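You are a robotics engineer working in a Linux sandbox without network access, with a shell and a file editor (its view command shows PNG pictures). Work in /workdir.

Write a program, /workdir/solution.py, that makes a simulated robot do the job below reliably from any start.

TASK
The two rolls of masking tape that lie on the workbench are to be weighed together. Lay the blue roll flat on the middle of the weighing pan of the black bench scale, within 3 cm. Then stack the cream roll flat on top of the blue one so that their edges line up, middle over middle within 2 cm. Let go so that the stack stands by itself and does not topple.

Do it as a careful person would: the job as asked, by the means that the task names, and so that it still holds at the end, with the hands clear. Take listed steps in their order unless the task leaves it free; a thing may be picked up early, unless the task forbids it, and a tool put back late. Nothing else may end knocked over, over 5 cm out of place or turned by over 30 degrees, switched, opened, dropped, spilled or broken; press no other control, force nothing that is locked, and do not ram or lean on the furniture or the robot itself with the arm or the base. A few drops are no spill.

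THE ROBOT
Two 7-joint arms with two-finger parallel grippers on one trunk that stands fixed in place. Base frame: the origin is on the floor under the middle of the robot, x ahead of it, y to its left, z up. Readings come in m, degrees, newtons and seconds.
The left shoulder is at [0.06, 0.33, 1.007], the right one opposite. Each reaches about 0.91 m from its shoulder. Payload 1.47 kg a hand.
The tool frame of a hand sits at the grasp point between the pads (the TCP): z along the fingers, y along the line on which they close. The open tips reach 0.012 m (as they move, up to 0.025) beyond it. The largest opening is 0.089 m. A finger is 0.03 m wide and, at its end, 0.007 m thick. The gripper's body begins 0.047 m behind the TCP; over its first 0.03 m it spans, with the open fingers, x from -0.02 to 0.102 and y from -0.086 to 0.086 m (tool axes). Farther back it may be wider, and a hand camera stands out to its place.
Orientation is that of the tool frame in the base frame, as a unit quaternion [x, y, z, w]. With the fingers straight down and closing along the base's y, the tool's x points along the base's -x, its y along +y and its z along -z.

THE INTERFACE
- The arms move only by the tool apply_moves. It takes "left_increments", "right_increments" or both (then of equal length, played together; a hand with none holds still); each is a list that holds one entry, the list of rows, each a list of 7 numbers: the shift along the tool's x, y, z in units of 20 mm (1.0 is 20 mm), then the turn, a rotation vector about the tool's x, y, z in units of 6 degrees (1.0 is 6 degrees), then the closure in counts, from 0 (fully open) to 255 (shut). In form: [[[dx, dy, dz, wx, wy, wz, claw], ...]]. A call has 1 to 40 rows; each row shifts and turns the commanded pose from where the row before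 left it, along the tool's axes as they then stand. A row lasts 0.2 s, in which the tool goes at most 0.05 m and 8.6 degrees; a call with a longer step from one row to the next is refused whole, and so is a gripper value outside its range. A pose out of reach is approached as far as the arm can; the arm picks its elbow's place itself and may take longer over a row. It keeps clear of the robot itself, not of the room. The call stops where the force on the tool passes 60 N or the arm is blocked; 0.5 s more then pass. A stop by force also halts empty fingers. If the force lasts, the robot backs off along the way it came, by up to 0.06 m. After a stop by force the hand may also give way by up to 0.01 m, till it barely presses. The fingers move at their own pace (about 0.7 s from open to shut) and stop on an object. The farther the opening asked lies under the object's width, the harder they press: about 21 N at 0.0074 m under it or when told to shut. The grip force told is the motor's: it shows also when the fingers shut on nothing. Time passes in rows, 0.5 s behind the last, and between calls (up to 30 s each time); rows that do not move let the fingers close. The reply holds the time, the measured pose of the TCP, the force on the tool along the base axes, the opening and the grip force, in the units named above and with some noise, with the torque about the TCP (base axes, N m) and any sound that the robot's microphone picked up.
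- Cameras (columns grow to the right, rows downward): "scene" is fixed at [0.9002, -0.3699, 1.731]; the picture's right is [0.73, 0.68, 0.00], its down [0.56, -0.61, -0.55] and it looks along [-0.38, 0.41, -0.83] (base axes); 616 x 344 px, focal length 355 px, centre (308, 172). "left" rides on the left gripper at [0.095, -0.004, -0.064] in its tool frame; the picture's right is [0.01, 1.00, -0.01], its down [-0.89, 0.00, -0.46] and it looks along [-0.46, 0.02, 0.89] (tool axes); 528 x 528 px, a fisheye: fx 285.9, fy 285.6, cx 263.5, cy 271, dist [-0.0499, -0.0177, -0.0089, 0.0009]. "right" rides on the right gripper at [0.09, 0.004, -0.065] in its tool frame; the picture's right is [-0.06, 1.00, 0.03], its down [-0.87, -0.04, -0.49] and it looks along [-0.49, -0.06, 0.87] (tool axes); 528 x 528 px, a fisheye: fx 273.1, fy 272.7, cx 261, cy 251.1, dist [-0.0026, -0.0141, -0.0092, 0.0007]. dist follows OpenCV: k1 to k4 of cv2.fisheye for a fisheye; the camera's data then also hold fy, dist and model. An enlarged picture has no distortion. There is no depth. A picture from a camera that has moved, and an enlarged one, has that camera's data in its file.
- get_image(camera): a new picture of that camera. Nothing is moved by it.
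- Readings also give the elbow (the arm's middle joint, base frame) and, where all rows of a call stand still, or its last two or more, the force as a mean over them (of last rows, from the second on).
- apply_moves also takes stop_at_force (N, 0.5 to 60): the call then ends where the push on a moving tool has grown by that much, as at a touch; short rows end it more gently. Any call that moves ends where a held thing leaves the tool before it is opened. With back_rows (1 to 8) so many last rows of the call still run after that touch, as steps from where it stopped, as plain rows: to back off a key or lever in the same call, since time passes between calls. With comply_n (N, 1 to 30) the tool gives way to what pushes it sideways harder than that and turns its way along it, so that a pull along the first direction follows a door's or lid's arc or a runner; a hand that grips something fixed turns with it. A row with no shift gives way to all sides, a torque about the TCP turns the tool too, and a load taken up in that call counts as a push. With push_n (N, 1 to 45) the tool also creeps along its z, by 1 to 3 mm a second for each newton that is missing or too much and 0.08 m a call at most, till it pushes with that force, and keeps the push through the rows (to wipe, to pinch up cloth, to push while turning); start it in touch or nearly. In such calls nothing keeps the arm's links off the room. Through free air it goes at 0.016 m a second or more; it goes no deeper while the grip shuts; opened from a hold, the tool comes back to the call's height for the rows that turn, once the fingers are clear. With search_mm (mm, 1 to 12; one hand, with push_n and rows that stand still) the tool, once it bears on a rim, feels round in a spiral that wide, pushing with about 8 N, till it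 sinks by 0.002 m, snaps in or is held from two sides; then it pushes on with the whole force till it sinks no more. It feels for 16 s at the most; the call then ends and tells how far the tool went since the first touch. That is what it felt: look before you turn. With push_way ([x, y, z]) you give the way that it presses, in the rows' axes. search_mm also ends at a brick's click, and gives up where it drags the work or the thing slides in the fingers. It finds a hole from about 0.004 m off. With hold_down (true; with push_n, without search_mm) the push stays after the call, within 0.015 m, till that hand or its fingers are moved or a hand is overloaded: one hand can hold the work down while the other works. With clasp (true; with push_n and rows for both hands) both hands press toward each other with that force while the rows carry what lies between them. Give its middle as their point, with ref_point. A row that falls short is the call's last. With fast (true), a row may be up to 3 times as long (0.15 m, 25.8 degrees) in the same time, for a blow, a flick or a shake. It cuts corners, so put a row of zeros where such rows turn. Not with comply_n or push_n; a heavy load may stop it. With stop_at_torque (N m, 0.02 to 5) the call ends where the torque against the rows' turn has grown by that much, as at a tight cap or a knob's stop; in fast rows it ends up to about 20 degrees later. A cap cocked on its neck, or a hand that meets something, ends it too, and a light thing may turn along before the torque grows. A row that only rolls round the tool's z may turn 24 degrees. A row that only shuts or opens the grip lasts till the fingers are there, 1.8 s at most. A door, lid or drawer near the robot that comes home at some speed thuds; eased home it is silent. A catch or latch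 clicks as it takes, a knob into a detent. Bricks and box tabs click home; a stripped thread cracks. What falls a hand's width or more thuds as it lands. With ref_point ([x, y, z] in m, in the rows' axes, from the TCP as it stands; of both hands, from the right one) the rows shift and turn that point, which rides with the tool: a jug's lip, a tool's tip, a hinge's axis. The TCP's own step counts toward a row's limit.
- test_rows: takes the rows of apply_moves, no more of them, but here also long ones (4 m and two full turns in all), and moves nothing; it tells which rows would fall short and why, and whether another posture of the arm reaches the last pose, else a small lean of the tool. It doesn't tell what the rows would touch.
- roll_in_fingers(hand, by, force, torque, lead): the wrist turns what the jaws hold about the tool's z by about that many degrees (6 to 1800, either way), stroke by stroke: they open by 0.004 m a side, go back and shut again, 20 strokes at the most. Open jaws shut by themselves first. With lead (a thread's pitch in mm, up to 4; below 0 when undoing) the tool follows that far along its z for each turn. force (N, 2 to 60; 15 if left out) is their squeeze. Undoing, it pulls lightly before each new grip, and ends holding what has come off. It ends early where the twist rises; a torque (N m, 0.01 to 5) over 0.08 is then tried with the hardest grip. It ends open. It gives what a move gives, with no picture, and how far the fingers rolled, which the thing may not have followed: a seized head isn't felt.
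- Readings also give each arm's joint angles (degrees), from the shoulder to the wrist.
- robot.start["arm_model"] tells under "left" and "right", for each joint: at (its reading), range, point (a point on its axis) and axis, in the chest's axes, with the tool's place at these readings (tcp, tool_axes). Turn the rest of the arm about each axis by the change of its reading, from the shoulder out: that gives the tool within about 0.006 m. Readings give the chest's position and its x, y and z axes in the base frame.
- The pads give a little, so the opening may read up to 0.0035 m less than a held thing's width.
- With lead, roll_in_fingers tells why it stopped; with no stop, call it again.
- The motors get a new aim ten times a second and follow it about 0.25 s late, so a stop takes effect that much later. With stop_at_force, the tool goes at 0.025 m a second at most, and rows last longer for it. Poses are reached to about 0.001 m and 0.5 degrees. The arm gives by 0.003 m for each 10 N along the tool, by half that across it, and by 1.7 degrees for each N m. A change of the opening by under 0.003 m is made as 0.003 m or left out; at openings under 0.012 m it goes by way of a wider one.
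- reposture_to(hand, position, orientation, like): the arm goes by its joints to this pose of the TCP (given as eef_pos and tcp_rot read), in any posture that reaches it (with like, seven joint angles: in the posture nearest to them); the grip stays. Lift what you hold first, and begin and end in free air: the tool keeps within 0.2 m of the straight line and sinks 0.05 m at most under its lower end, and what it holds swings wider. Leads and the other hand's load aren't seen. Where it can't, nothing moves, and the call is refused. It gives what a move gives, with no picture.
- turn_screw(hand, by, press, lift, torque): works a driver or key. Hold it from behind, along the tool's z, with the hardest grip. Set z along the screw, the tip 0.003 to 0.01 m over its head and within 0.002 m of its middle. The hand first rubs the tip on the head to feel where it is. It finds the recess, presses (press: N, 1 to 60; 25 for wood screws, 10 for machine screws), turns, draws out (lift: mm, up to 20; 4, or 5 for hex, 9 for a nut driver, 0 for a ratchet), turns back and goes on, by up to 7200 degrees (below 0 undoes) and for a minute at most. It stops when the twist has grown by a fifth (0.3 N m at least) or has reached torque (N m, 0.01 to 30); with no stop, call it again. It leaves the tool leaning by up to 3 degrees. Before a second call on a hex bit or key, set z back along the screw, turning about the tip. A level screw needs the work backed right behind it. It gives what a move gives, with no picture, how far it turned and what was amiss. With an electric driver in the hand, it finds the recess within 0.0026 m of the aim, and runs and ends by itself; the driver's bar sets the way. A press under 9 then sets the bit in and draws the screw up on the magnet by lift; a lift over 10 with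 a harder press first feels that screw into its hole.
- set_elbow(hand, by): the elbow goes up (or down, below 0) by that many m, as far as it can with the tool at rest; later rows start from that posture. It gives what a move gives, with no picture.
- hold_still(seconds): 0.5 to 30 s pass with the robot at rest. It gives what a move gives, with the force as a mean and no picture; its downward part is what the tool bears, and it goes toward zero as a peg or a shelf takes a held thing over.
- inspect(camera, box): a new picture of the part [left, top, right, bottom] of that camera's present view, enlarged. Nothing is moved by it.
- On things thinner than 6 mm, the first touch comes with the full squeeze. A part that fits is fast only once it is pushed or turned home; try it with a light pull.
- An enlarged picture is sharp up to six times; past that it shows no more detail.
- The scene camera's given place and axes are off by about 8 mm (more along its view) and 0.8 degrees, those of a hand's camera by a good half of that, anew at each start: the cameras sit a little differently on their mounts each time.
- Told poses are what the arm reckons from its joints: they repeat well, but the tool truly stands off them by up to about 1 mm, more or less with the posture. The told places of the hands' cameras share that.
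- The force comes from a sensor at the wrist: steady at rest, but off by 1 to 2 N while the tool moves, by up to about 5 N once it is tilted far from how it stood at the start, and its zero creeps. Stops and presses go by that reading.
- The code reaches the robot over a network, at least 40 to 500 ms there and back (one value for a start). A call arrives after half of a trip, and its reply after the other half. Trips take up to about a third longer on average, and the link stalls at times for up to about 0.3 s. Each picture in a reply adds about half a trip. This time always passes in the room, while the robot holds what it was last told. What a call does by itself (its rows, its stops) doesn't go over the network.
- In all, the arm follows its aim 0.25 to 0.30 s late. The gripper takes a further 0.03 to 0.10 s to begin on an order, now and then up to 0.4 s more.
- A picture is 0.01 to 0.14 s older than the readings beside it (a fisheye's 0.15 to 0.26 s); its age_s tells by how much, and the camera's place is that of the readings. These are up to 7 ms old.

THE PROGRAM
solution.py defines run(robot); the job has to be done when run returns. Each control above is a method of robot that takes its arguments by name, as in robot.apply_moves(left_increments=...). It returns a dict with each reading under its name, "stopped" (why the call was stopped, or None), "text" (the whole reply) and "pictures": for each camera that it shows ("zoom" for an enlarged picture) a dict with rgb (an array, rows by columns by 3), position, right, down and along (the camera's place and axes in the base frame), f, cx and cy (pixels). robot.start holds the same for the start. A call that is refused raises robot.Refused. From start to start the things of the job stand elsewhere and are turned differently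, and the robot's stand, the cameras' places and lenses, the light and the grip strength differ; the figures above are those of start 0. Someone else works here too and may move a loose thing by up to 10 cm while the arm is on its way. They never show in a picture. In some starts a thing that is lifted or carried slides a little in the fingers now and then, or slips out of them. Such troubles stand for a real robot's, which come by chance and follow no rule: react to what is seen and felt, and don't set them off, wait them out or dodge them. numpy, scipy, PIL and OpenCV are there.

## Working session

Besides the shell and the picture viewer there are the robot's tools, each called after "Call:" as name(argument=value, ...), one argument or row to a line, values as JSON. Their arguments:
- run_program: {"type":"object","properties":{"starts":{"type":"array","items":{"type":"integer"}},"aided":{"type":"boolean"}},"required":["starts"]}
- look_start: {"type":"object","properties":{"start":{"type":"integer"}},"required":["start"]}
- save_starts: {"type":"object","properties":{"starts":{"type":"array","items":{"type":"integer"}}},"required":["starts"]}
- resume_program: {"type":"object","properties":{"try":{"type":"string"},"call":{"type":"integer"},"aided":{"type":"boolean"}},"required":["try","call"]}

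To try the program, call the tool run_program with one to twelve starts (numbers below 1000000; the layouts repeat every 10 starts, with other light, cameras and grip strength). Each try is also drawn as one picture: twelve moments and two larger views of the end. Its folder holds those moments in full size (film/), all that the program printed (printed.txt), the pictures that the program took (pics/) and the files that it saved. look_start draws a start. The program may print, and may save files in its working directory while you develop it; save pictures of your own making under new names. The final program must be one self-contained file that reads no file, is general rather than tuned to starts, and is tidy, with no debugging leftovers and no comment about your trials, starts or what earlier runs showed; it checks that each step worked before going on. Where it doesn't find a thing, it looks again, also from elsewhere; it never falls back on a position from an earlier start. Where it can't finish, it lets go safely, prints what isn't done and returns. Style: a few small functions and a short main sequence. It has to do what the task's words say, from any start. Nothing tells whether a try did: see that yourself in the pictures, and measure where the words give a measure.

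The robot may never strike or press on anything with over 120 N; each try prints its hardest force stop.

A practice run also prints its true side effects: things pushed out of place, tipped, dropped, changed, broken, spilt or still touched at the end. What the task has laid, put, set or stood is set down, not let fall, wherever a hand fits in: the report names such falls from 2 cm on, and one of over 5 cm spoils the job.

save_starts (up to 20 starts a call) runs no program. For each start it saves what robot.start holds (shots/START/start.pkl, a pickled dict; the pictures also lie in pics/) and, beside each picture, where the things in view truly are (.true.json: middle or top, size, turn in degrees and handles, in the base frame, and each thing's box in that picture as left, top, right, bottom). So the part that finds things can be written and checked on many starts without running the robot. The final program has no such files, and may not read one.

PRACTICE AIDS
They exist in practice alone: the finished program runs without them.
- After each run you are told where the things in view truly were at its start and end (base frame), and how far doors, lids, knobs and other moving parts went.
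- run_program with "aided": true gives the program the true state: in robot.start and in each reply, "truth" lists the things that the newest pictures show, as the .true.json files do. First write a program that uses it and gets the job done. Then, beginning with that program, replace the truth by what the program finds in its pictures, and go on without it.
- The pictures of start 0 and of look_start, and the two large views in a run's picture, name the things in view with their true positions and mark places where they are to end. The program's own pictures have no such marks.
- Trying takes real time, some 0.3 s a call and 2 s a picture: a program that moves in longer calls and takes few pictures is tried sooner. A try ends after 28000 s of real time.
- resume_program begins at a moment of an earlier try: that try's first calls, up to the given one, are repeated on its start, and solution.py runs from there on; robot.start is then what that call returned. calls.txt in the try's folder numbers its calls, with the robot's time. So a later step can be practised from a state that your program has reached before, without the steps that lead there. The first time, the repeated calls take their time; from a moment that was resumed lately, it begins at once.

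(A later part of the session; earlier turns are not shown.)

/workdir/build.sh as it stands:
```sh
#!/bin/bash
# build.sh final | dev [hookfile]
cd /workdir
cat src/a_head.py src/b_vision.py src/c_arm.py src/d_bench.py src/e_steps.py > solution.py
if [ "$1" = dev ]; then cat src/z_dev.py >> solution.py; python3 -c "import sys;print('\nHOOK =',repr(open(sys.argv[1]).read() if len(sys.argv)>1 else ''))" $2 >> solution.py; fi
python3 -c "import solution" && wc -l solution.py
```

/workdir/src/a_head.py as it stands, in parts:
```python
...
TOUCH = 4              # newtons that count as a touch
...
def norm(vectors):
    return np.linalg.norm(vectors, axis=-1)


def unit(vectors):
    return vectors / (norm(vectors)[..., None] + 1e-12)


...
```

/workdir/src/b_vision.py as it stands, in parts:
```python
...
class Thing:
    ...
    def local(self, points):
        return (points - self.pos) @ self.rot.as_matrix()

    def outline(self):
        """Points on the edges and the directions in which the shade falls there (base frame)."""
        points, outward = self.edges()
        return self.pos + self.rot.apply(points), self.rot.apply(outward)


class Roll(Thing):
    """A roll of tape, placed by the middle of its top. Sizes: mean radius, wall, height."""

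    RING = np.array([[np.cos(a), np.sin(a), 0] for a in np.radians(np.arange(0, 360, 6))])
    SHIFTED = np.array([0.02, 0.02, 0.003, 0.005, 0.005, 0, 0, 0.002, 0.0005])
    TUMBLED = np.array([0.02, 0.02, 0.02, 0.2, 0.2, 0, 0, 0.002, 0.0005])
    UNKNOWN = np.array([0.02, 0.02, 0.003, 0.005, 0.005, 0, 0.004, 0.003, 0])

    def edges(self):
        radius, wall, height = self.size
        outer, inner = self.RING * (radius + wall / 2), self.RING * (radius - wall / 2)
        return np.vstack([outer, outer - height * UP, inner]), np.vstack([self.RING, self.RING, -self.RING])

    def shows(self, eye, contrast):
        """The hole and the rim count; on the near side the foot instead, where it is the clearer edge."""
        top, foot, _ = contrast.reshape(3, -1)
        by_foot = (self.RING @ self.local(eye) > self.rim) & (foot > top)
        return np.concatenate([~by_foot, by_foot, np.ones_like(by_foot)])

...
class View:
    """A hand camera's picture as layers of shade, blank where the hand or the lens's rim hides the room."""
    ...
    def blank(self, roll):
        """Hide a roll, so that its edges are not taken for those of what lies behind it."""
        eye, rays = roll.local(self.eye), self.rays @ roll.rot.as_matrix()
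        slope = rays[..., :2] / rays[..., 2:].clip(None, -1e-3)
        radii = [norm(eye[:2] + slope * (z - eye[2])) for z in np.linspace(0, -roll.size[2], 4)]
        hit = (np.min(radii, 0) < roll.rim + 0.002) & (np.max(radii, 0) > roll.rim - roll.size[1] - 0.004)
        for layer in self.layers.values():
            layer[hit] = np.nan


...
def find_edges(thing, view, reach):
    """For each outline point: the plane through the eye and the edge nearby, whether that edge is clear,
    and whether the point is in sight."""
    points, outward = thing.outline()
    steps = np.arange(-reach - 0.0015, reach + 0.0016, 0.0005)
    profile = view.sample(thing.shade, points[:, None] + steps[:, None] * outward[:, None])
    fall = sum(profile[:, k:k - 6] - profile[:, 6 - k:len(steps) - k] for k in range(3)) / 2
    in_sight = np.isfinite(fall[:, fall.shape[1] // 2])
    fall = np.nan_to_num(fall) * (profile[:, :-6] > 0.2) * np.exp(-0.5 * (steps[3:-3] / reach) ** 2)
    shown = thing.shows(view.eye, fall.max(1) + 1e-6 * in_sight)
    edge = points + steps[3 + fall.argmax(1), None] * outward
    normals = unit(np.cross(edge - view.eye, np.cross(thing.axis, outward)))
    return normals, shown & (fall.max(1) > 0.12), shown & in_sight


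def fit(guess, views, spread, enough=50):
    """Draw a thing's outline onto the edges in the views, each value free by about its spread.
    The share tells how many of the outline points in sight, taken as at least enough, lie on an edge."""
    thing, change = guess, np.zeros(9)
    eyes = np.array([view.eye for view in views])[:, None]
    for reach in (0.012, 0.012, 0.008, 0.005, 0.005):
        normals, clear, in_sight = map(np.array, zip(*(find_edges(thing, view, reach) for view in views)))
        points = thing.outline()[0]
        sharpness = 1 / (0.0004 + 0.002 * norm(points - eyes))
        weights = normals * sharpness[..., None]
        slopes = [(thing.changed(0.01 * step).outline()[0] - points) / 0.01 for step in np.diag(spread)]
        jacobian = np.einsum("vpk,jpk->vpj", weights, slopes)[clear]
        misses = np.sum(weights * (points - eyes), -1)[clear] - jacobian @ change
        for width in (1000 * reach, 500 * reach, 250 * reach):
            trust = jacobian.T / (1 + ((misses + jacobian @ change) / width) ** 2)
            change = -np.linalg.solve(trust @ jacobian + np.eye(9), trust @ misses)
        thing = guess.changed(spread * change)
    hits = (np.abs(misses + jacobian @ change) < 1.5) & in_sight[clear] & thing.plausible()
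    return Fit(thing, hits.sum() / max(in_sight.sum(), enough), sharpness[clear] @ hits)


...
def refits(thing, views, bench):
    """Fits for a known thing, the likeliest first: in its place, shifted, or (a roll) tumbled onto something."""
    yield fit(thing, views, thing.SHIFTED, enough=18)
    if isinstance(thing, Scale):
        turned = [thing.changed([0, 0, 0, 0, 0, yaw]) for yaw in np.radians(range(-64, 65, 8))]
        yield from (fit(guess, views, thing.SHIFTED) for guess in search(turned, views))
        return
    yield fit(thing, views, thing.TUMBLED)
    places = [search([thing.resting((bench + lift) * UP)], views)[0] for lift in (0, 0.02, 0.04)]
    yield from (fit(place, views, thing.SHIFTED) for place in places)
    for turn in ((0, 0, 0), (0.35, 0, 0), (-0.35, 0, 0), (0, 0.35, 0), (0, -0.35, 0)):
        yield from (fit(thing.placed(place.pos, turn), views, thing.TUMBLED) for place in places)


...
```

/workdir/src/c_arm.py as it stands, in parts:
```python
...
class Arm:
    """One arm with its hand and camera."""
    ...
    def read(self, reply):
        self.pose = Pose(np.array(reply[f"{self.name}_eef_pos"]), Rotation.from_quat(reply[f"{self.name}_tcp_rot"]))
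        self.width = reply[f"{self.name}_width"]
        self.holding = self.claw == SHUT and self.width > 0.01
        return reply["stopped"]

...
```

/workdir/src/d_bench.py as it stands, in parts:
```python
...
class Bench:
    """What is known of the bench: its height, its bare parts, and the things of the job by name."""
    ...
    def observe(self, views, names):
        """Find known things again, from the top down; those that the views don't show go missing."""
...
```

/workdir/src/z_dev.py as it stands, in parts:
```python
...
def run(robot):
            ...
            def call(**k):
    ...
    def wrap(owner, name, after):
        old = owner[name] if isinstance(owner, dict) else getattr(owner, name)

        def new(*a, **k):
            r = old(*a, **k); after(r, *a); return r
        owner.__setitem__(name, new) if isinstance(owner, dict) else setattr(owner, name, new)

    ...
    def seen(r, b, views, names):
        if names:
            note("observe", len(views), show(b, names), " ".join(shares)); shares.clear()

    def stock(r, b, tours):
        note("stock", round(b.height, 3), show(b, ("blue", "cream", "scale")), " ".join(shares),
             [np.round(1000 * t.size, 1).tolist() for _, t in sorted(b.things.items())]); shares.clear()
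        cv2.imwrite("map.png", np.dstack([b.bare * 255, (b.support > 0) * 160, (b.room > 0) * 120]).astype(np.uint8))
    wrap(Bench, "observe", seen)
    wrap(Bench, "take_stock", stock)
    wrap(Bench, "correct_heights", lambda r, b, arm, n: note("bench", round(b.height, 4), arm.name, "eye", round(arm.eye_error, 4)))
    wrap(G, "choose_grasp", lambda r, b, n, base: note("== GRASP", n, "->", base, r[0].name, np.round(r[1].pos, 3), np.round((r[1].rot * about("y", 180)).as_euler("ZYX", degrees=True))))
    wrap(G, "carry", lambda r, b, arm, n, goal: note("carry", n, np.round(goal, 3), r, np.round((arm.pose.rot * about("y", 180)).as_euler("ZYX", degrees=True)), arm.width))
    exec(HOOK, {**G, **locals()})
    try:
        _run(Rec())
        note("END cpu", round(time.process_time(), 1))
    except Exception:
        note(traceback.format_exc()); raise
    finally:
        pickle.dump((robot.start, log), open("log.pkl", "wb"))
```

```bash
cd /workdir && cat > notes.sh <<'EOF'
#!/bin/bash
for d in "$@"; do echo "### $d"; sed -e 's/stopped in row [0-9]* ([a-z]* hand): //' -e 's/; the commanded pose is now the measured one//' -e 's/the force on the tool changed by as much as was asked/TOUCH/' -e 's/  */ /g' runs/$d/notes.txt | cut -c1-${W:-260}; done
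EOF
chmod +x notes.sh; ./notes.sh 004_start12 004_start10; wc -l src/*.py
```

```text
### 004_start12
[ 24 t= 45.9] stock 0.838 blue [0.392 0.108 0.849] tilt 0 err [1 1 6] tt 0 | cream [ 0.298 -0.004 0.85 ] tilt 0 err [2 1 7] tt 0 | scale [0.346 0.282 0.856] err [0 2 7] tt 0 b100 b5 b96 b0 l96 l53 l0 l0 l96 l0 l46 l52 c96 c0 c96 c24 c95 c0 c22 [[47.5, 15.5, 23
[ 25 t= 45.9] == GRASP blue -> scale right [0.4 0.064 0.867] [10. -0. -0.]
[ 29 t= 66.3] observe 1 blue [0.388 0.106 0.848] tilt 0 err [-3 -1 5] tt 0 b100
[ 31 t= 68.2] observe 1 blue [0.388 0.106 0.848] tilt 0 err [-3 -1 5] tt 0 b100
[ 32 t= 74.1] stopped right TOUCH; the commanded pose now lies on the row's line, as far along as the tool got [0.3963, 0.0617, 0.8538] [-0.1, -0.2, 0.3] 0.054
[ 32 t= 74.1] bench 0.8314 right eye -0.0056
[ 36 t= 78.7] observe 1 blue [0.385 0.103 0.881] tilt 0 err [-3 -1 1] tt 1 b100
[ 38 t= 82.8] carry blue [0.346 0.282 0.85 ] True [10. -0. 1.] 0.0197
[ 39 t= 82.8] observe 1 blue [0.346 0.281 0.883] tilt 0 err [-3 -2 1] tt 1 | scale [0.339 0.278 0.849] err [-7 -2 0] tt 0 b96 l93
[ 41 t= 85.4] carry blue [0.339 0.278 0.849] True [10. 0. 0.] 0.0197
[ 42 t= 88.5] stopped right TOUCH; the commanded pose now lies on the row's line, as far along as the tool got [0.3496, 0.2376, 0.8788] [-0.2, -0.3, 0.2] 0.0197
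[ 49 t= 95.8] observe 3 blue [0.339 0.279 0.86 ] tilt 0 err [-3 -2 0] tt 0 | scale [0.339 0.278 0.85 ] err [-7 -2 1] tt 0 b92 l93
[ 52 t=101.7] == GRASP cream -> blue left [0.305 0.04 0.862] [-10. -0. -0.]
[ 56 t=111.8] observe 1 cream [ 0.299 -0.005 0.846] tilt 0 err [3 0 3] tt 0 c98
[ 58 t=113.7] observe 1 cream [ 0.299 -0.005 0.846] tilt 0 err [3 0 3] tt 0 c99
[ 59 t=119.7] stopped left TOUCH; the commanded pose now lies on the row's line, as far along as the tool got [0.306, 0.039, 0.8539] [-0.2, 0.1, 0.7] 0.054
[ 59 t=119.7] bench 0.8314 left eye -0.0039
[ 63 t=124.3] observe 1 cream [ 0.302 -0.002 0.883] tilt 0 err [ 3 1 -1] tt 0 c100
[ 65 t=129.6] carry cream [0.339 0.279 0.872] True [10. 0. 0.] 0.0192
[ 66 t=129.6] observe 1 blue [0.344 0.281 0.848] tilt 14 err [ 2 0 -12] tt 0 | cream [0.34 0.278 0.897] tilt 0 err [ 3 1 -1] tt 0 | scale [0.347 0.281 0.845] err [ 1 1 -4] tt 0 c100 b0 b64 b3 b0 b4 b4 b0 b3 b4 b64 b0 b5 b64 b1 b6 b56 b1 b4 b64 b4 l98
[ 68 t=134.1] stopped left the held thing left the tool [0.3407, 0.1302, 0.8983] [-0.4, 0.0, 0.1] 0.0
[ 75 t=141.6] observe 3 cream [0.349 0.092 0.842] tilt 0 err [ 2 1 -1] tt 0 c9 c17 c99
[ 78 t=147.7] == GRASP blue -> scale right [0.347 0.241 0.873] [ 11. -11. -9.]
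[ 82 t=158.3] observe 1 blue [0.338 0.28 0.86 ] tilt 1 err [-4 -1 0] tt 0 b33 b99
[ 84 t=160.3] observe 1 blue [0.339 0.279 0.86 ] tilt 1 err [-3 -2 0] tt 0 b100
[ 85 t=165.3] stopped right None [0.3451, 0.236, 0.8784] [0.0, -0.3, 0.1] 0.054
[ 88 t=168.5] observe 1 blue [0.335 0.277 0.896] tilt 6 err [-4 -2 2] tt 6 b78 b98
[ 90 t=171.1] carry blue [0.347 0.281 0.845] True [10. -0. 6.] 0.0209
[ 91 t=171.1] observe 1 blue [0.347 0.28 0.881] tilt 0 err [-3 -3 2] tt 0 | scale [0.339 0.278 0.85 ] err [-7 -2 1] tt 0 b100 l93
[ 93 t=173.5] carry blue [0.339 0.278 0.85 ] True [10. -0. 6.] 0.0209
[ 94 t=176.2] stopped right TOUCH; the commanded pose now lies on the row's line, as far along as the tool got [0.3489, 0.2363, 0.8802] [-0.1, -0.5, 0.2] 0.0204
[101 t=183.3] observe 3 blue [0.338 0.279 0.861] tilt 0 err [-4 -2 1] tt 0 | scale [0.339 0.277 0.851] err [-7 -3 2] tt 0 b92 l92
[104 t=190.1] == GRASP cream -> blue right [0.356 0.049 0.86 ] [10. -0. 0.]
[108 t=200.8] observe 1 cream [0.341 0.087 0.847] tilt 0 err [-6 -4 4] tt 0 c89
[110 t=202.7] observe 1 cream [0.341 0.087 0.847] tilt 0 err [-6 -4 4] tt 0 c92
[111 t=208.7] stopped right TOUCH; the commanded pose now lies on the row's line, as far along as the tool got [0.3488, 0.045, 0.8537] [-0.4, -0.2, 1.2] 0.054
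[111 t=208.7] bench 0.8313 right eye -0.0098
[115 t=213.2] observe 1 cream [0.332 0.081 0.885] tilt 0 err [-8 -6 2] tt 0 c83
[117 t=217.6] carry cream [0.339 0.279 0.871] True [10. -1. 0.] 0.0192
[118 t=217.6] observe 1 blue [0.338 0.279 0.857] tilt 0 err [-4 -2 -3] tt 0 | cream [0.337 0.278 0.898] tilt 2 err [-9 -6 1] tt 0 | scale [0.339 0.278 0.846] err [-7 -2 -3] tt 0 c47 c56 c0 c0 c47 c31 c19 c58 c0 c17 c55 c37 c0 c52 c37 c20 c68 c0 c16 c91 b95 l93
[120 t=220.2] carry cream [0.338 0.279 0.868] True [10. -2. 1.] 0.0192
[121 t=222.2] stopped right TOUCH; the commanded pose now lies on the row's line, as far along as the tool got [0.3558, 0.2427, 0.9019] [-0.1, -0.3, 0.7] 0.0192
[128 t=229.6] observe 3 blue MISSING | cream [0.342 0.281 0.882] tilt 0 err [-6 -4 -2] tt 0 | scale [0.339 0.278 0.846] err [-7 -2 -3] tt 0 c88 b0 b0 b0 b0 b0 b0 b0 b0 b0 b0 b0 b0 b0 b0 b0 b0 b0 b0 b0 b0 l95
[150 t=264.6] observe 4 blue MISSING b0 b0 b0 b0 b1 b0 b0 b1 b0 b0 b0 b0 b0 b1 b0 b0 b0 b0 b0 b2
[150 t=264.6] observe 4 blue MISSING b0 b0 b36 b34 b0 b32 b33 b34 b33 b32 b31 b0 b0 b0 b0 b0 b0 b32 b32 b32
[150 t=264.6] stock 0.831 blue MISSING | cream [0.342 0.281 0.882] tilt 0 err [-6 -4 -2] tt 0 | scale [0.339 0.278 0.846] err [-7 -2 -3] tt 0 [[47.5, 14.4, 21.8], [44.1, 17.8, 23.3], [204.2, 161.6, 18.0]]
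[170 t=296.9] observe 4 blue MISSING b0 b20 b0 b36 b0 b0 b46 b0 b0 b35 b0 b0 b45 b0 b0 b31 b0 b0 b46 b0
[170 t=296.9] observe 4 blue MISSING b0 b60 b0 b0 b0 b0 b0 b0 b0 b0 b0 b0 b0 b0 b0 b0 b0 b0 b0 b0
[170 t=296.9] stock 0.831 blue MISSING | cream [0.342 0.281 0.882] tilt 0 err [-6 -4 -2] tt 0 | scale [0.339 0.278 0.846] err [-7 -2 -3] tt 0 [[47.5, 14.4, 21.8], [44.1, 17.8, 23.3], [204.2, 161.6, 18.0]]
[190 t=331.3] observe 4 blue MISSING b0 b0 b0 b0 b0 b0 b0 b0 b32 b32 b32 b0 b0 b0 b0 b0 b0 b31 b31 b0
[190 t=331.3] observe 4 blue MISSING b0 b0 b36 b33 b33 b34 b34 b34 b33 b33 b34 b0 b0 b0 b0 b0 b0 b34 b34 b33
[190 t=331.3] stock 0.831 blue MISSING | cream [0.342 0.281 0.882] tilt 0 err [-6 -4 -2] tt 0 | scale [0.339 0.278 0.846] err [-7 -2 -3] tt 0 [[47.5, 14.4, 21.8], [44.1, 17.8, 23.3], [204.2, 161.6, 18.0]]
[190 t=331.3] END cpu 29.4
### 004_start10
[ 24 t= 30.2] stock 0.935 blue [0.603 0.072 0.949] tilt 0 err [-2 0 8] tt 0 | cream [ 0.684 -0.175 0.949] tilt 0 err [-3 2 8] tt 0 | scale [0.659 0.249 0.955] err [-4 1 8] tt 0 b95 b0 b44 b99 l94 l0 l42 l47 l96 l73 l43 l0 c100 c0 c0 c100 [[52.7, 16.0, 27.5], [
[ 25 t= 30.2] == GRASP blue -> scale left [0.556 0.089 0.964] [70. -0. -0.]
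[ 29 t= 47.7] observe 1 blue [0.603 0.07 0.942] tilt 1 err [-2 -2 1] tt 0 b98
[ 31 t= 48.8] observe 1 blue [0.603 0.07 0.942] tilt 1 err [-2 -2 1] tt 0 b98
[ 32 t= 53.9] stopped left TOUCH; the commanded pose now lies on the row's line, as far along as the tool got [0.5572, 0.0868, 0.95] [-0.4, 0.3, 1.4] 0.054
[ 32 t= 53.9] bench 0.9274 left eye -0.0008
[ 36 t= 57.5] observe 1 blue [0.6 0.07 0.982] tilt 1 err [-2 -2 1] tt 0 b98
[ 38 t= 60.9] carry blue [0.659 0.249 0.947] True [70. -0. 0.] 0.0204
[ 39 t= 60.9] observe 1 blue [0.659 0.247 0.982] tilt 0 err [-2 -3 1] tt 1 | scale [0.658 0.245 0.949] err [-5 -3 2] tt 0 b96 l90
[ 41 t= 62.3] carry blue [0.658 0.245 0.949] True [70. -0. 0.] 0.0204
[ 42 t= 64.9] stopped left TOUCH; the commanded pose now lies on the row's line, as far along as the tool got [0.6157, 0.263, 0.9757] [0.4, 0.4, 0.5] 0.0204
[ 49 t= 70.3] observe 3 blue [0.659 0.246 0.961] tilt 0 err [-2 -2 1] tt 0 | scale [0.658 0.246 0.949] err [-5 -2 2] tt 0 b96 l93
[ 52 t= 75.3] == GRASP cream -> blue right [ 0.659 -0.218 0.958] [-30. -0. 0.]
[ 56 t= 83.2] observe 1 cream [ 0.686 -0.177 0.95 ] tilt 0 err [-1 0 9] tt 0 c100
[ 58 t= 84.3] observe 1 cream [ 0.686 -0.177 0.95 ] tilt 0 err [-1 0 9] tt 0 c100
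[ 59 t= 90.0] stopped right TOUCH; the commanded pose now lies on the row's line, as far along as the tool got [0.6606, -0.2198, 0.9504] [-0.5, 0.8, 0.4] 0.054
[ 59 t= 90.0] bench 0.928 right eye -0.0092
[ 63 t= 93.6] observe 1 cream [ 0.683 -0.179 0.979] tilt 0 err [-2 0 -1] tt 0 c89
[ 63 t= 93.6] carry cream [0.659 0.246 0.975] False [-30. -0. -0.] 0.0201
[ 65 t= 96.1] stopped right the held thing left the tool [0.6232, -0.0924, 0.9992] [-0.9, 0.5, 0.1] 0.0
[ 72 t=101.3] observe 3 cream [ 0.636 -0.077 0.941] tilt 0 err [-1 -1 0] tt 0 c2 c5 c98
[ 75 t=105.7] == GRASP cream -> blue right [ 0.62 -0.123 0.958] [-20. -0. 0.]
[ 79 t=113.2] observe 1 cream [ 0.548 -0.08 0.936] tilt 10 err [ 2 -2 -5] tt 0 c7 c11 c46 c44 c15 c76 c75 c55 c76 c76 c28 c75 c75 c33 c75 c75 c29 c47 c73 c0
[ 86 t=118.6] observe 3 cream [ 0.545 -0.079 0.94 ] tilt 1 err [-1 -1 -1] tt 0 c75 c91
[ 89 t=123.2] == GRASP cream -> blue left [ 0.545 -0.03 0.957] [0. 0. 0.]
[ 93 t=131.9] observe 1 cream [ 0.541 -0.076 0.944] tilt 0 err [-5 2 3] tt 0 c97
[ 95 t=133.1] observe 1 cream [ 0.541 -0.076 0.944] tilt 0 err [-5 2 3] tt 0 c98
[ 96 t=138.4] stopped left TOUCH; the commanded pose now lies on the row's line, as far along as the tool got [0.5411, -0.0265, 0.9498] [-0.4, -0.4, 0.6] 0.054
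[ 96 t=138.4] bench 0.9274 left eye -0.0044
[100 t=142.0] observe 1 cream [ 0.539 -0.069 0.982] tilt 0 err [-6 4 1] tt 0 c81
[102 t=146.8] carry cream [0.659 0.246 0.974] True [10. -0. -0.] 0.0207
[103 t=146.8] observe 1 blue [0.653 0.249 0.948] tilt 48 err [ -8 1 -12] tt 0 | cream [0.655 0.243 1.002] tilt 0 err [-5 2 0] tt 1 | scale [0.657 0.249 0.943] err [-6 1 -4] tt 0 c98 b46 b0 b48 b0 b0 b0 b0 b0 b48 b0 b0 b48 b0 b36 b46 b0 b48 b0 b0 b62 l95
[105 t=150.7] carry cream [0.59 0.02 0.927] True [-20. 0. -0.] 0.0207
[106 t=150.7] observe 1 blue MISSING | cream [0.591 0.02 0.982] tilt 0 err [-4 4 -1] tt 0 | scale MISSING c80 c84 c0 c82 c82 c48 c75 c75 c47 c21 c62 c46 c54 c75 c0 c55 c76 c0 c61 c66 b41 b26 b0 b18 b12 b44 b26 b24 b30 b28 b28 b50 b44 b48 b0 b32 b32 b28 b28 b16
[108 t=152.9] carry cream [0.59 0.02 0.927] True [-20. 0. -1.] 0.0207
[109 t=156.8] stopped left TOUCH; the commanded pose now lies on the row's line, as far along as the tool got [0.6118, 0.0604, 0.9568] [-0.2, 0.0, 0.4] 0.0207
[116 t=162.3] observe 3 cream [0.591 0.019 0.941] tilt 0 err [-3 3 0] tt 0 c21 c42 c96
[138 t=189.4] observe 4 blue [0.66 0.251 0.963] tilt 1 err [-1 3 3] tt 0 | scale [0.659 0.251 0.95 ] err [-4 3 3] tt 0 b38 b75 b97 l89
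[138 t=189.4] stock 0.927 blue [0.66 0.251 0.963] tilt 1 err [-1 3 3] tt 0 | cream [0.591 0.019 0.941] tilt 0 err [-3 3 0] tt 0 | scale [0.659 0.251 0.95 ] err [-4 3 3] tt 0 [[52.7, 15.9, 25.4], [49.7, 19.8, 25.6], [231.9, 179.8, 18.0]]
[139 t=189.4] == GRASP cream -> blue left [0.608 0.065 0.957] [-20. -0. 0.]
[143 t=201.2] observe 1 cream [0.591 0.019 0.94 ] tilt 0 err [-3 3 -1] tt 0 c93
[144 t=206.2] stopped left TOUCH; the commanded pose now lies on the row's line, as far along as the tool got [0.6079, 0.0655, 0.9499] [-0.2, 0.4, 0.8] 0.054
[144 t=206.2] bench 0.9274 left eye -0.0043
[148 t=209.8] observe 1 cream [0.59 0.026 0.982] tilt 1 err [-4 5 1] tt 0 c73 c74 c50 c76 c75 c0 c60 c45 c0 c41 c47 c60 c68 c75 c51 c56 c76 c0 c72 c42
[150 t=213.8] carry cream [0.66 0.251 0.976] True [ 9. -1. 0.] 0.0225
[151 t=213.8] observe 1 blue MISSING | cream [0.661 0.25 1.003] tilt 0 err [-6 2 0] tt 0 | scale [0.658 0.249 0.944] err [-5 1 -3] tt 0 c92 b0 b48 b0 b0 b0 b0 b0 b48 b0 b44 b46 b0 b46 b38 b50 b46 b48 b0 b50 b56 l89
[153 t=217.9] carry cream [0.58 0.04 0.927] True [-10. -1. -0.] 0.0207
[154 t=217.9] observe 1 blue [0.657 0.25 0.961] tilt 1 err [-4 2 1] tt 0 | cream [0.577 0.038 0.978] tilt 0 err [-4 3 -1] tt 1 | scale [0.66 0.261 0.942] err [-3 13 -5] tt 0 c86 b100 l89
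[156 t=221.8] carry cream [0.657 0.25 0.974] True [ 9. -1. -0.] 0.0207
[157 t=223.9] stopped left TOUCH; the commanded pose now lies on the row's line, as far along as the tool got [0.654, 0.2962, 1.0055] [-0.2, 0.2, -0.3] 0.0207
[164 t=229.3] observe 3 blue [0.659 0.248 0.957] tilt 1 err [-2 0 -3] tt 0 | cream [0.654 0.235 0.987] tilt 0 err [-4 1 0] tt 0 | scale [0.658 0.249 0.945] err [-5 1 -2] tt 0 c95 b91 l96
[167 t=233.2] == GRASP cream -> blue left [0.629 0.278 1.003] [30. -0. 0.]
[171 t=240.1] observe 1 cream [0.653 0.233 0.986] tilt 0 err [-5 -1 -1] tt 0 c90
[172 t=244.4] stopped left None [0.6288, 0.2751, 1.0021] [0.0, 0.1, 0.1] 0.054
[175 t=247.0] observe 1 cream [0.649 0.236 1.027] tilt 0 err [-7 0 1] tt 0 c96
[177 t=248.6] carry cream [0.659 0.248 0.97 ] True [30. -0. -0.] 0.0225
[178 t=248.6] observe 1 blue MISSING | cream [0.658 0.248 0.999] tilt 0 err [-8 0 1] tt 0 | scale [0.657 0.248 0.944] err [-6 0 -3] tt 0 c94 b31 b54 b36 b0 b22 b56 b56 b54 b50 b54 b50 b56 b56 b40 b52 b52 b6 b56 b56 b54 l79 l79 l38 l42 l26
[180 t=252.8] carry cream [0.58 0.04 0.927] True [-20. -0. 0.] 0.0225
[181 t=252.8] observe 1 blue [0.66 0.254 0.958] tilt 1 err [-1 5 -2] tt 0 | cream [0.579 0.04 0.982] tilt 1 err [-5 5 0] tt 0 | scale MISSING c83 b100 l56 l16 l28 l24 l24
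[183 t=257.0] carry cream [0.66 0.254 0.971] True [10. -1. 0.] 0.0225
[184 t=258.9] stopped left TOUCH; the commanded pose now lies on the row's line, as far along as the tool got [0.6542, 0.2969, 1.0024] [-0.3, 0.1, 0.2] 0.0225
[191 t=264.3] observe 3 blue MISSING | cream [0.661 0.253 0.987] tilt 0 err [-4 2 0] tt 0 | scale [0.658 0.25 0.947] err [-5 2 0] tt 0 c92 b0 b0 b0 b4 b1 b2 b8 b8 b13 b8 b11 b2 b0 b2 b0 b0 b0 b11 b11 b12 l95
[213 t=290.2] observe 4 blue MISSING b0 b0 b34 b27 b0 b33 b33 b0 b34 b35 b35 b39 b0 b0 b0 b0 b0 b34 b35 b34
[213 t=290.2] observe 4 blue MISSING b0 b0 b31 b31 b22 b33 b34 b0 b34 b34 b0 b32 b0 b5 b0 b0 b8 b34 b33 b0
[213 t=290.2] stock 0.927 blue MISSING | cream [0.661 0.253 0.987] tilt 0 err [-4 2 0] tt 0 | scale [0.658 0.25 0.947] err [-5 2 0] tt 0 [[52.7, 18.0, 25.4], [49.7, 19.6, 25.4], [231.9, 179.8, 18.0]]
[233 t=316.6] observe 4 blue MISSING b0 b0 b30 b28 b0 b30 b29 b30 b30 b31 b0 b30 b29 b29 b0 b0 b0 b29 b30 b30
[233 t=316.6] observe 4 blue MISSING b0 b0 b0 b0 b0 b0 b0 b0 b0 b0 b0 b0 b0 b0 b0 b0 b0 b0 b0 b0
[233 t=316.6] stock 0.927 blue MISSING | cream [0.661 0.253 0.987] tilt 0 err [-4 2 0] tt 0 | scale [0.658 0.25 0.947] err [-5 2 0] tt 0 [[52.7, 18.0, 25.4], [49.7, 19.6, 25.4], [231.9, 179.8, 18.0]]
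[253 t=345.4] observe 4 blue MISSING b0 b0 b29 b25 b0 b28 b28 b0 b27 b29 b28 b30 b29 b0 b0 b0 b0 b27 b27 b27
[253 t=345.4] observe 4 blue MISSING b0 b0 b46 b39 b31 b41 b38 b37 b40 b40 b38 b40 b38 b36 b33 b0 b0 b40 b42 b39
[253 t=345.4] stock 0.927 blue MISSING | cream [0.661 0.253 0.987] tilt 0 err [-4 2 0] tt 0 | scale [0.658 0.25 0.947] err [-5 2 0] tt 0 [[52.7, 18.0, 25.4], [49.7, 19.6, 25.4], [231.9, 179.8, 18.0]]
[253 t=345.4] END cpu 36.8
   57 src/a_head.py
  294 src/b_vision.py
  112 src/c_arm.py
   95 src/d_bench.py
  176 src/e_steps.py
   85 src/z_dev.py
  819 total
```

```bash
cd /workdir && cat > rp.py <<'EOF'
"""Replay a recorded run offline; collects every observe() call."""
import pickle,types,sys,numpy as np,cv2,copy
np.set_printoptions(precision=1,suppress=True,linewidth=200)
def module(d='src'):
    S=types.ModuleType('S'); exec(''.join(open(f'{d}/{f}.py').read() for f in ('a_head','b_vision','c_arm','d_bench','e_steps')),S.__dict__); return S
S=module()
_c={}
def load(run):
    if run not in _c: _c.clear(); _c[run]=pickle.load(open(f'runs/{run}/log.pkl','rb'))
    return _c[run]
def view(run,n,err=0):
    start,log=load(run); name,k,r=log[n-1]; assert name=='get_image',name
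    last=[e[2] for e in log[:n] if e[0] in('apply_moves','reposture_to') and isinstance(e[2],dict)][-1]
    arm=S.Arm(types.SimpleNamespace(start=last),k['camera']); arm.eye_error=err
    v=S.View(r['pictures'][k['camera']],arm); v.rgb=r['pictures'][k['camera']]['rgb']; v.truth=r.get('truth'); return v
def pix(v,p):
    r=(p-v.eye)@v.axes.T; rad=np.interp(np.arctan2(S.norm(r[:,:2]),r[:,2]),v.angles,v.radii)
    return v.centre+v.focal*rad[:,None]*S.unit(r[:,:2])
def layer(v,s,lo=-0.3,hi=1.2):
    return np.dstack([np.nan_to_num((v.layers[s]-lo)/(hi-lo)*255).clip(0,255).astype(np.uint8)]*3)
def grid(ims,cols,out='pics/a.png'):
    ims=ims+[ims[0]*0]*(-len(ims)%cols)
    cv2.imwrite(out,np.vstack([np.hstack(ims[i:i+cols]) for i in range(0,len(ims),cols)])[...,::-1])
EOF
python3 - <<'EOF'
from rp import *
V=[view('004_start12',n) for n in (66,118,124,126)]+[view('004_start10',n) for n in (103,148,187,79)]
c=lambda im:im[130:470,:]
grid([cv2.resize(c(x),None,fx=0.8,fy=0.8,interpolation=cv2.INTER_AREA) for r in (V[:4],V[4:]) for x in [v.rgb for v in r]+[layer(v,'blue' if v not in (V[5],V[7]) else 'cream') for v in r]],4)
EOF
```

```text
(no output)
```

View /workdir/pics/a.png

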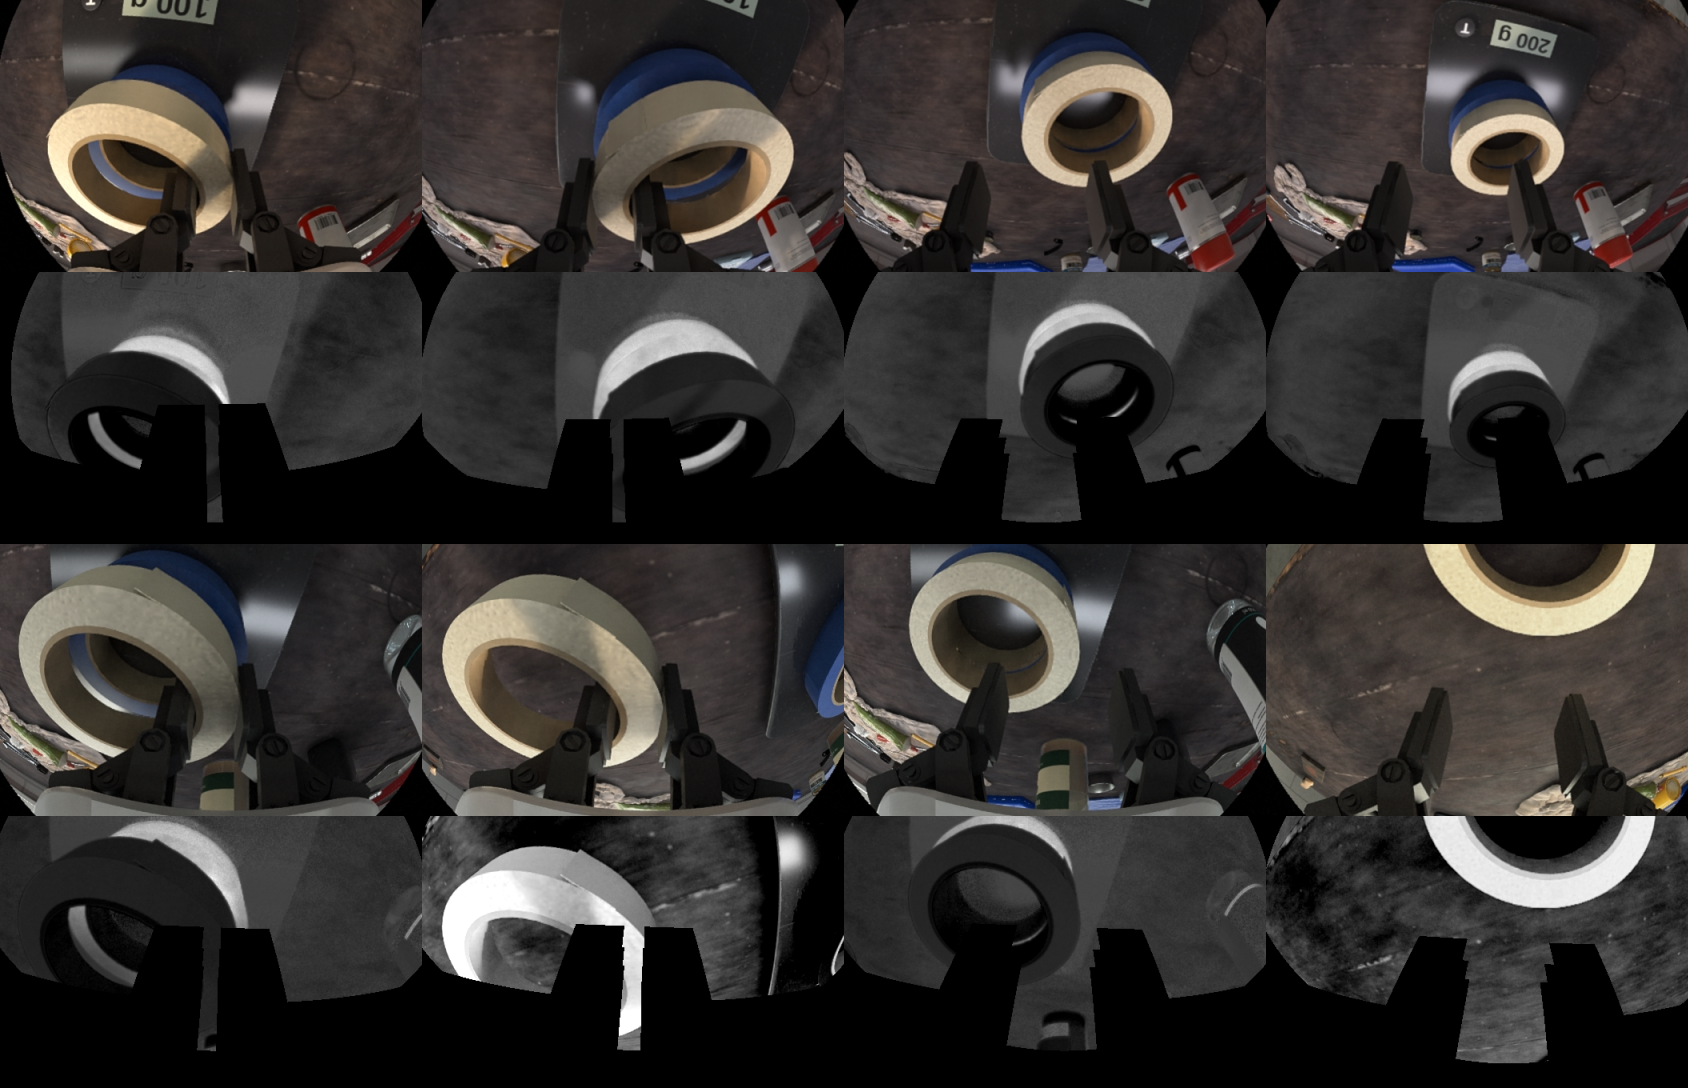

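```bash
cd /workdir && cat > corpus.py <<'EOF'
"""corpus.py SRCDIR run... : replay runs with the code that made them and store their observe() calls."""
import sys,pickle,io,contextlib
from rp import module,load
for run in sys.argv[2:]:
    S=module(sys.argv[1]); start,log=load(run); n=[0]; cases=[]
    class Ref(Exception): pass
    class R:
        Refused=Ref
        def __getattr__(s,name):
            def call(**k):
                e=log[n[0]]; n[0]+=1; assert e[0]==name,(run,n,e[0],name)
                if isinstance(e[2],str): raise Ref(e[2])
                return e[2]
            return call
    R.start=start
    vi=S.View.__init__
    def init(v,p,a): vi(v,p,a); v.n=n[0]; v.z=p['position'][2]
    S.View.__init__=init
    ob=S.Bench.observe
    def observe(b,views,names):
        if names: cases.append(dict(run=run,views=[(v.n,v.eye[2]-v.z) for v in views],names=sorted(names),things={k:(t.shade,t.values.copy()) for k,t in b.things.items()},height=b.height))
        return ob(b,views,names)
    S.Bench.observe=observe
    with contextlib.redirect_stdout(io.StringIO()): S.run(R())
    pickle.dump(cases,open(f'runs/{run}/cases.pkl','wb')); print(run,len(cases))
EOF
python3 corpus.py src 004_start12 004_start10
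python3 - <<'EOF'
p='/workdir/src/z_dev.py'; s=open(p).read()
s=s.replace('''    wrap(Bench, "observe", seen)
''','''    wrap(Bench, "observe", seen)
    cases, vi, ob = [], View.__init__, Bench.observe

    def init(v, p, a):
        vi(v, p, a); v.n = len(log); v.z = p["position"][2]

    def observe(b, views, names):
        if names:
            cases.append(dict(views=[(v.n, v.eye[2] - v.z) for v in views], names=sorted(names), height=b.height,
                              things={k: (t.shade, t.values.copy()) for k, t in b.things.items()}))
        return ob(b, views, names)
    View.__init__, Bench.observe = init, observe
''')
s=s.replace('''        pickle.dump((robot.start, log), open("log.pkl", "wb"))''','''        pickle.dump((robot.start, log), open("log.pkl", "wb"))
        pickle.dump(cases, open("cases.pkl", "wb"))''')
open(p,'w').write(s)
EOF
cat >> rp.py <<'EOF'
def cases(run): return pickle.load(open(f'runs/{run}/cases.pkl','rb'))
def setup(run,c):
    if isinstance(c,int): c=[k for k in cases(run) if k['views'][-1][0]==c][0]
    b=S.Bench([]); b.height=c['height']; b.missing=set()
    b.things={k:(S.Scale if k=='scale' else S.Roll)(*t) for k,t in c['things'].items()}
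    return b,[view(run,n,e) for n,e in c['views']],c['names']
def true_of(v,name):
    T=v.truth or []
    if name=='scale':
        p=[t for t in T if t['name']=='bench scale pan']; return (np.array(p[0]['top']),0) if p else None
    r=[t for t in T if t['name']=='masking tape']
    return (np.array(r[name=='cream']['centre']),r[name=='cream']['tilt']) if len(r)==2 else None
def draw(v,t,k=2,base=None):
    im=(v.rgb if base is None else base).copy(); m=np.isnan(v.layers['light']); im[m]=im[m]*0.6+np.array([60,0,0])
    im=cv2.resize(im,None,fx=k,fy=k)
    _,clear,sight=S.find_edges(t,v,0.005)[:3]
    for u,c,s in zip(pix(v,t.outline()[0]),clear,sight):
        if s or c: cv2.circle(im,tuple(np.rint((u+.5)*k-.5).astype(int)),2,(0,255,0) if c and s else (255,255,0) if c else (255,0,255),-1)
    return im
EOF
python3 - <<'EOF'
from rp import *
ims=[]
for run,n in (('004_start12',66),('004_start12',128),('004_start10',103),('004_start10',148)):
    b,V,names=setup(run,n)
    c=S.fit(b.things['cream'],V,S.Roll.SHIFTED,18); print(run,n,'cream',c.share,1000*c.thing.size)
    if n==148: ims.append(draw(V[0],c.thing)[200:860,:800]); continue
    for v in V: v.blank(c.thing)
    g=b.things['blue']; f=S.fit(g,V,S.Roll.SHIFTED,18); print(' blue',f.share,1000*g.size,1000*(f.thing.values-g.values))
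    ims.append(draw(V[0],f.thing)[200:860,(200 if n==128 else 0):][:,:800])
grid(ims,2)
EOF
```

```text
004_start12 26
004_start10 34
004_start12 66 cream 1.0 [44.1 17.5 22.1]
 blue 0.0 [47.5 15.  22.2] [-4.   5.6  0.4  0.7 -4.2  0.   0.  -7.8 -0. ]
004_start12 128 cream 0.8762541806020067 [44.1 17.8 23.3]
 blue 0.0 [47.5 14.4 21.8] [ -9.4  -5.8   6.    3.8  -5.    0.    0.  -10.8  -1.4]
004_start10 103 cream 0.9818181818181818 [49.7 18.9 25.3]
 blue 0.4634146341463415 [52.7 16.6 26.3] [-1.1  2.1 -5.   0.4 -3.1  0.   0.   0.2 -0.2]
004_start10 148 cream 0.7307692307692307 [49.7 17.8 25.7]
```

View /workdir/pics/a.png

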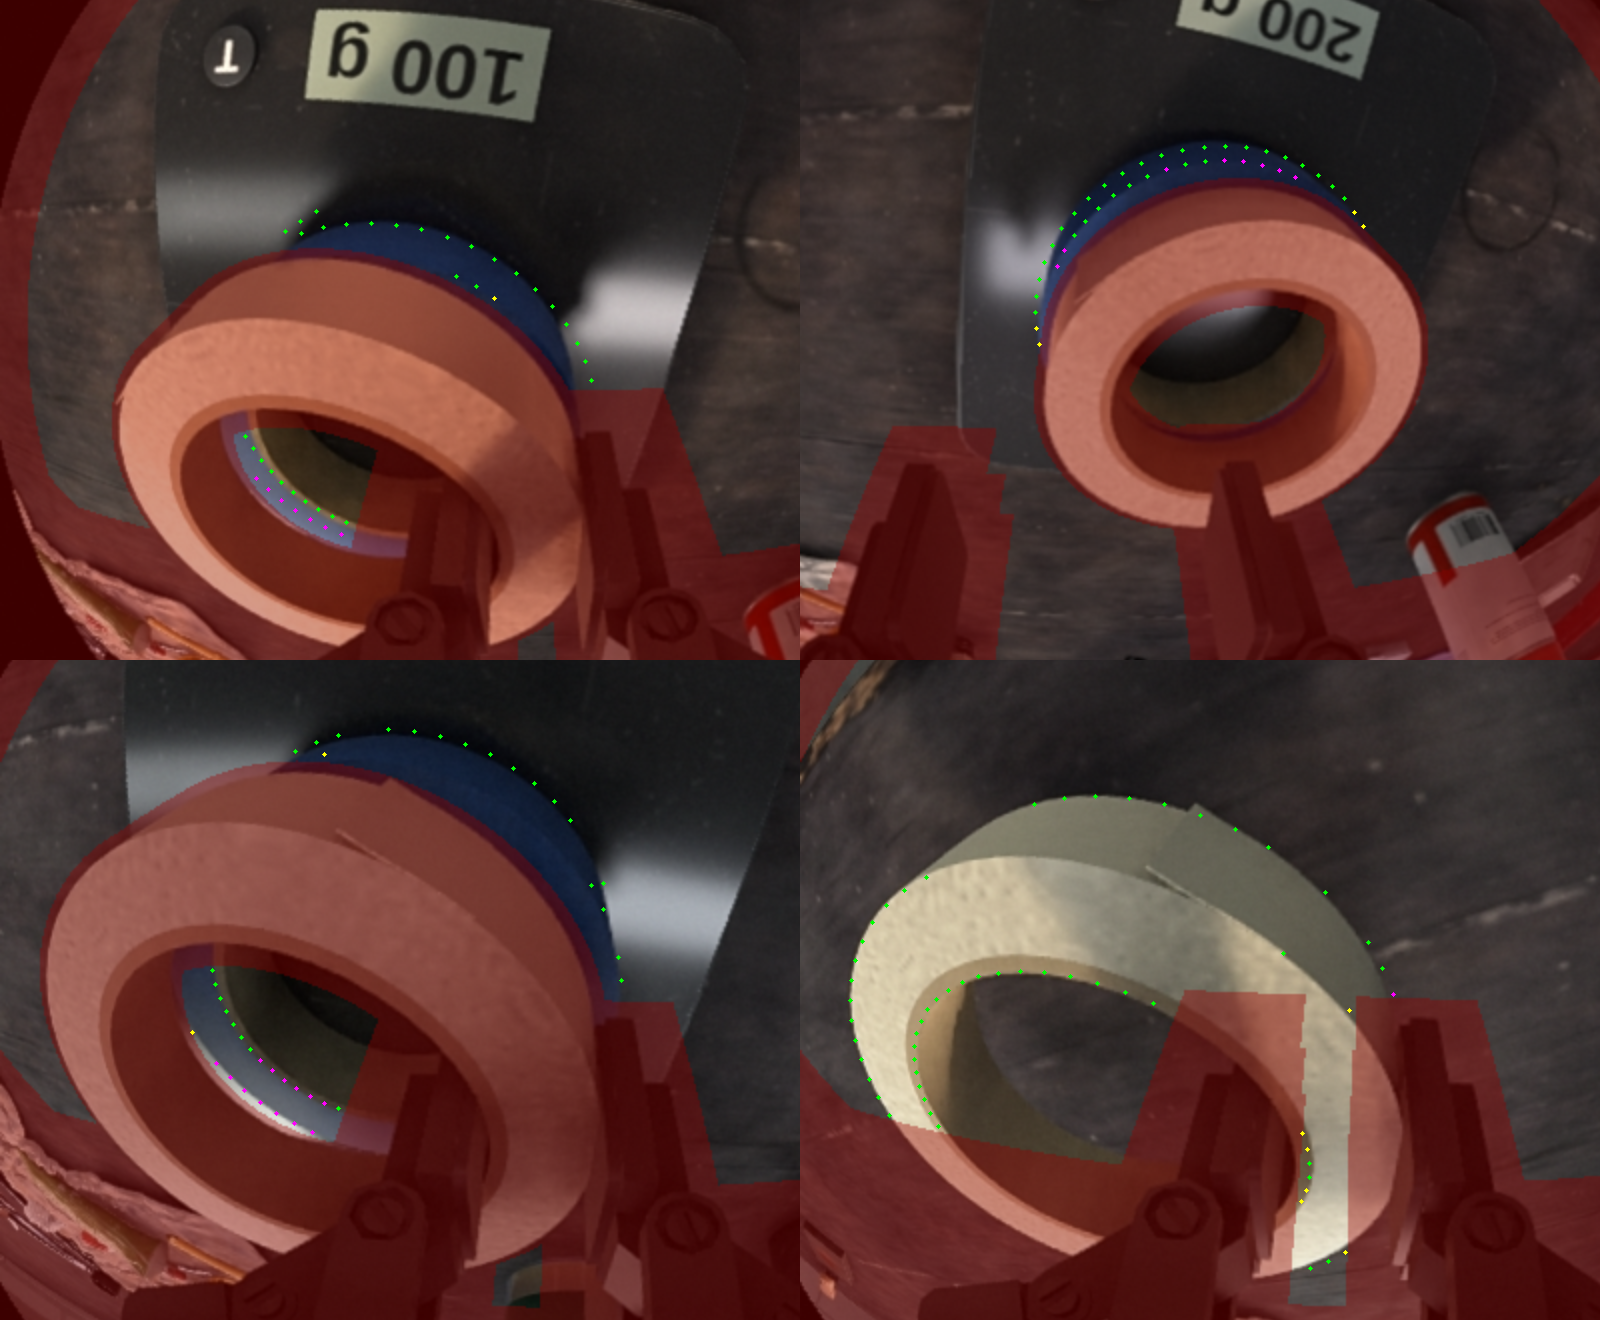

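```bash
cd /workdir && python3 - <<'EOF'
p='src/b_vision.py'; s=open(p).read()
s=s.replace('SHIFTED = np.array([0.02, 0.02, 0.003, 0.005, 0.005, 0, 0, 0.002, 0.0005])','SHIFTED = np.array([0.02, 0.02, 0.0015, 0.002, 0.002, 0, 0, 0.0003, 0.0002])')
s=s.replace('0.2, 0.2, 0, 0, 0.002, 0.0005])','0.2, 0.2, 0, 0, 0.0002, 0.0001])')
s=s.replace('''        """The hole and the rim count; on the near side the foot instead, where it is the clearer edge."""
        top, foot, _ = contrast.reshape(3, -1)
        by_foot = (self.RING @ self.local(eye) > self.rim) & (foot > top)
''','''        """The hole, the far rim and the near foot; the near rim instead where shadow hides a cream side."""
        top, foot, _ = contrast.reshape(3, -1)
        by_foot = (self.RING @ self.local(eye) > self.rim) & ((foot > top) | (self.shade == "blue"))
''')
s=s.replace("roll.rim + 0.002) & (np.max(radii, 0) > roll.rim - roll.size[1] - 0.004)","roll.rim + 0.003) & (np.max(radii, 0) > roll.rim - roll.size[1] - 0.004)")
s=s.replace("(profile[:, :-6] > 0.2)","(profile[:, :-6] > 0.1)")
s=s.replace("def fit(guess, views, spread, enough=50):","def fit(guess, views, spread, enough=55, reaches=(0.012, 0.012, 0.008)):")
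s=s.replace("for reach in (0.012, 0.012, 0.008, 0.005, 0.005):","for reach in (*reaches, 0.005, 0.005):")
s=s.replace("1 / (0.0004 + 0.002 * norm","1 / (0.0007 + 0.0014 * norm")
s=s.replace('''    yield fit(thing, views, thing.SHIFTED, enough=18)
''','''    yield fit(thing, views, thing.SHIFTED, enough=18, reaches=[0.005])
    yield fit(thing, views, thing.SHIFTED, enough=18)
''')
open(p,'w').write(s)
EOF
cat > t3.py <<'EOF'
"""t3.py [-a] run... : re-run the observe() corpus with the present code; prints the doubtful ones."""
from rp import *
import rp,time
allv='-a' in sys.argv; runs=[a.replace('runs/','') for a in sys.argv[1:] if a[0]!='-']
sh=[]; f0=S.fit
def f(*a,**k):
    r=f0(*a,**k); sh.append(r); return r
S.fit=f; tot=0
for run in runs:
    for c in cases(run):
        if len(c['views'])>3: continue
        b,V,names=setup(run,c); sh.clear(); b.observe(V,names)
        for n in names:
            tot+=1; t=b.things[n]; mine=[r for r in sh if r.thing.shade==t.shade]; tt=true_of(V[-1],n)
            best=[r.share for r in mine if r.thing is t] or [0]
            e=1000*((t.pos if n=='scale' else (t.pos+t.foot)/2)-tt[0]) if tt else np.zeros(3)
            dt=(t.tilt-(tt[1] if tt else 0)) if n!='scale' else 0
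            if allv or best[0]<0.85 or abs(e).max()>9 or abs(dt)>2.5:
                print(run,c['views'][-1][0],len(V),n,'MISSING' if n in b.missing else f'{best[0]:.2f} {np.rint(e).astype(int)} dtilt {dt:.0f}',' '.join(f'{100*r.share:.0f}' for r in mine[:8]))
print(tot,'fits')
EOF
python3 t3.py 004_start12 004_start10
```

```text
004_start12 82 1 blue 0.79 [-4 -1  0] dtilt 0 46 0 51 79 67 54 51 51
004_start12 115 1 cream 0.81 [-7 -4  0] dtilt 0 81
004_start10 79 1 cream 0.77 [-1 -1 -2] dtilt 0 11 14 11 60 77 24 68 68
004_start10 106 1 blue MISSING 26 35 42 47 40 13 44 22
004_start10 106 1 cream 0.82 [-4  4 -1] dtilt 0 82
004_start10 106 1 scale MISSING 39 44 22 29 36 27
004_start10 148 1 cream 0.82 [-4  4  0] dtilt 0 82
004_start10 154 1 scale 0.89 [-3 12 -5] dtilt 0 89
004_start10 181 1 scale 0.61 [-4 11 -5] dtilt 0 61 56 22 29 25 25
75 fits
```

```bash
cd /workdir && ./build.sh dev
```

```text
834 solution.py
```

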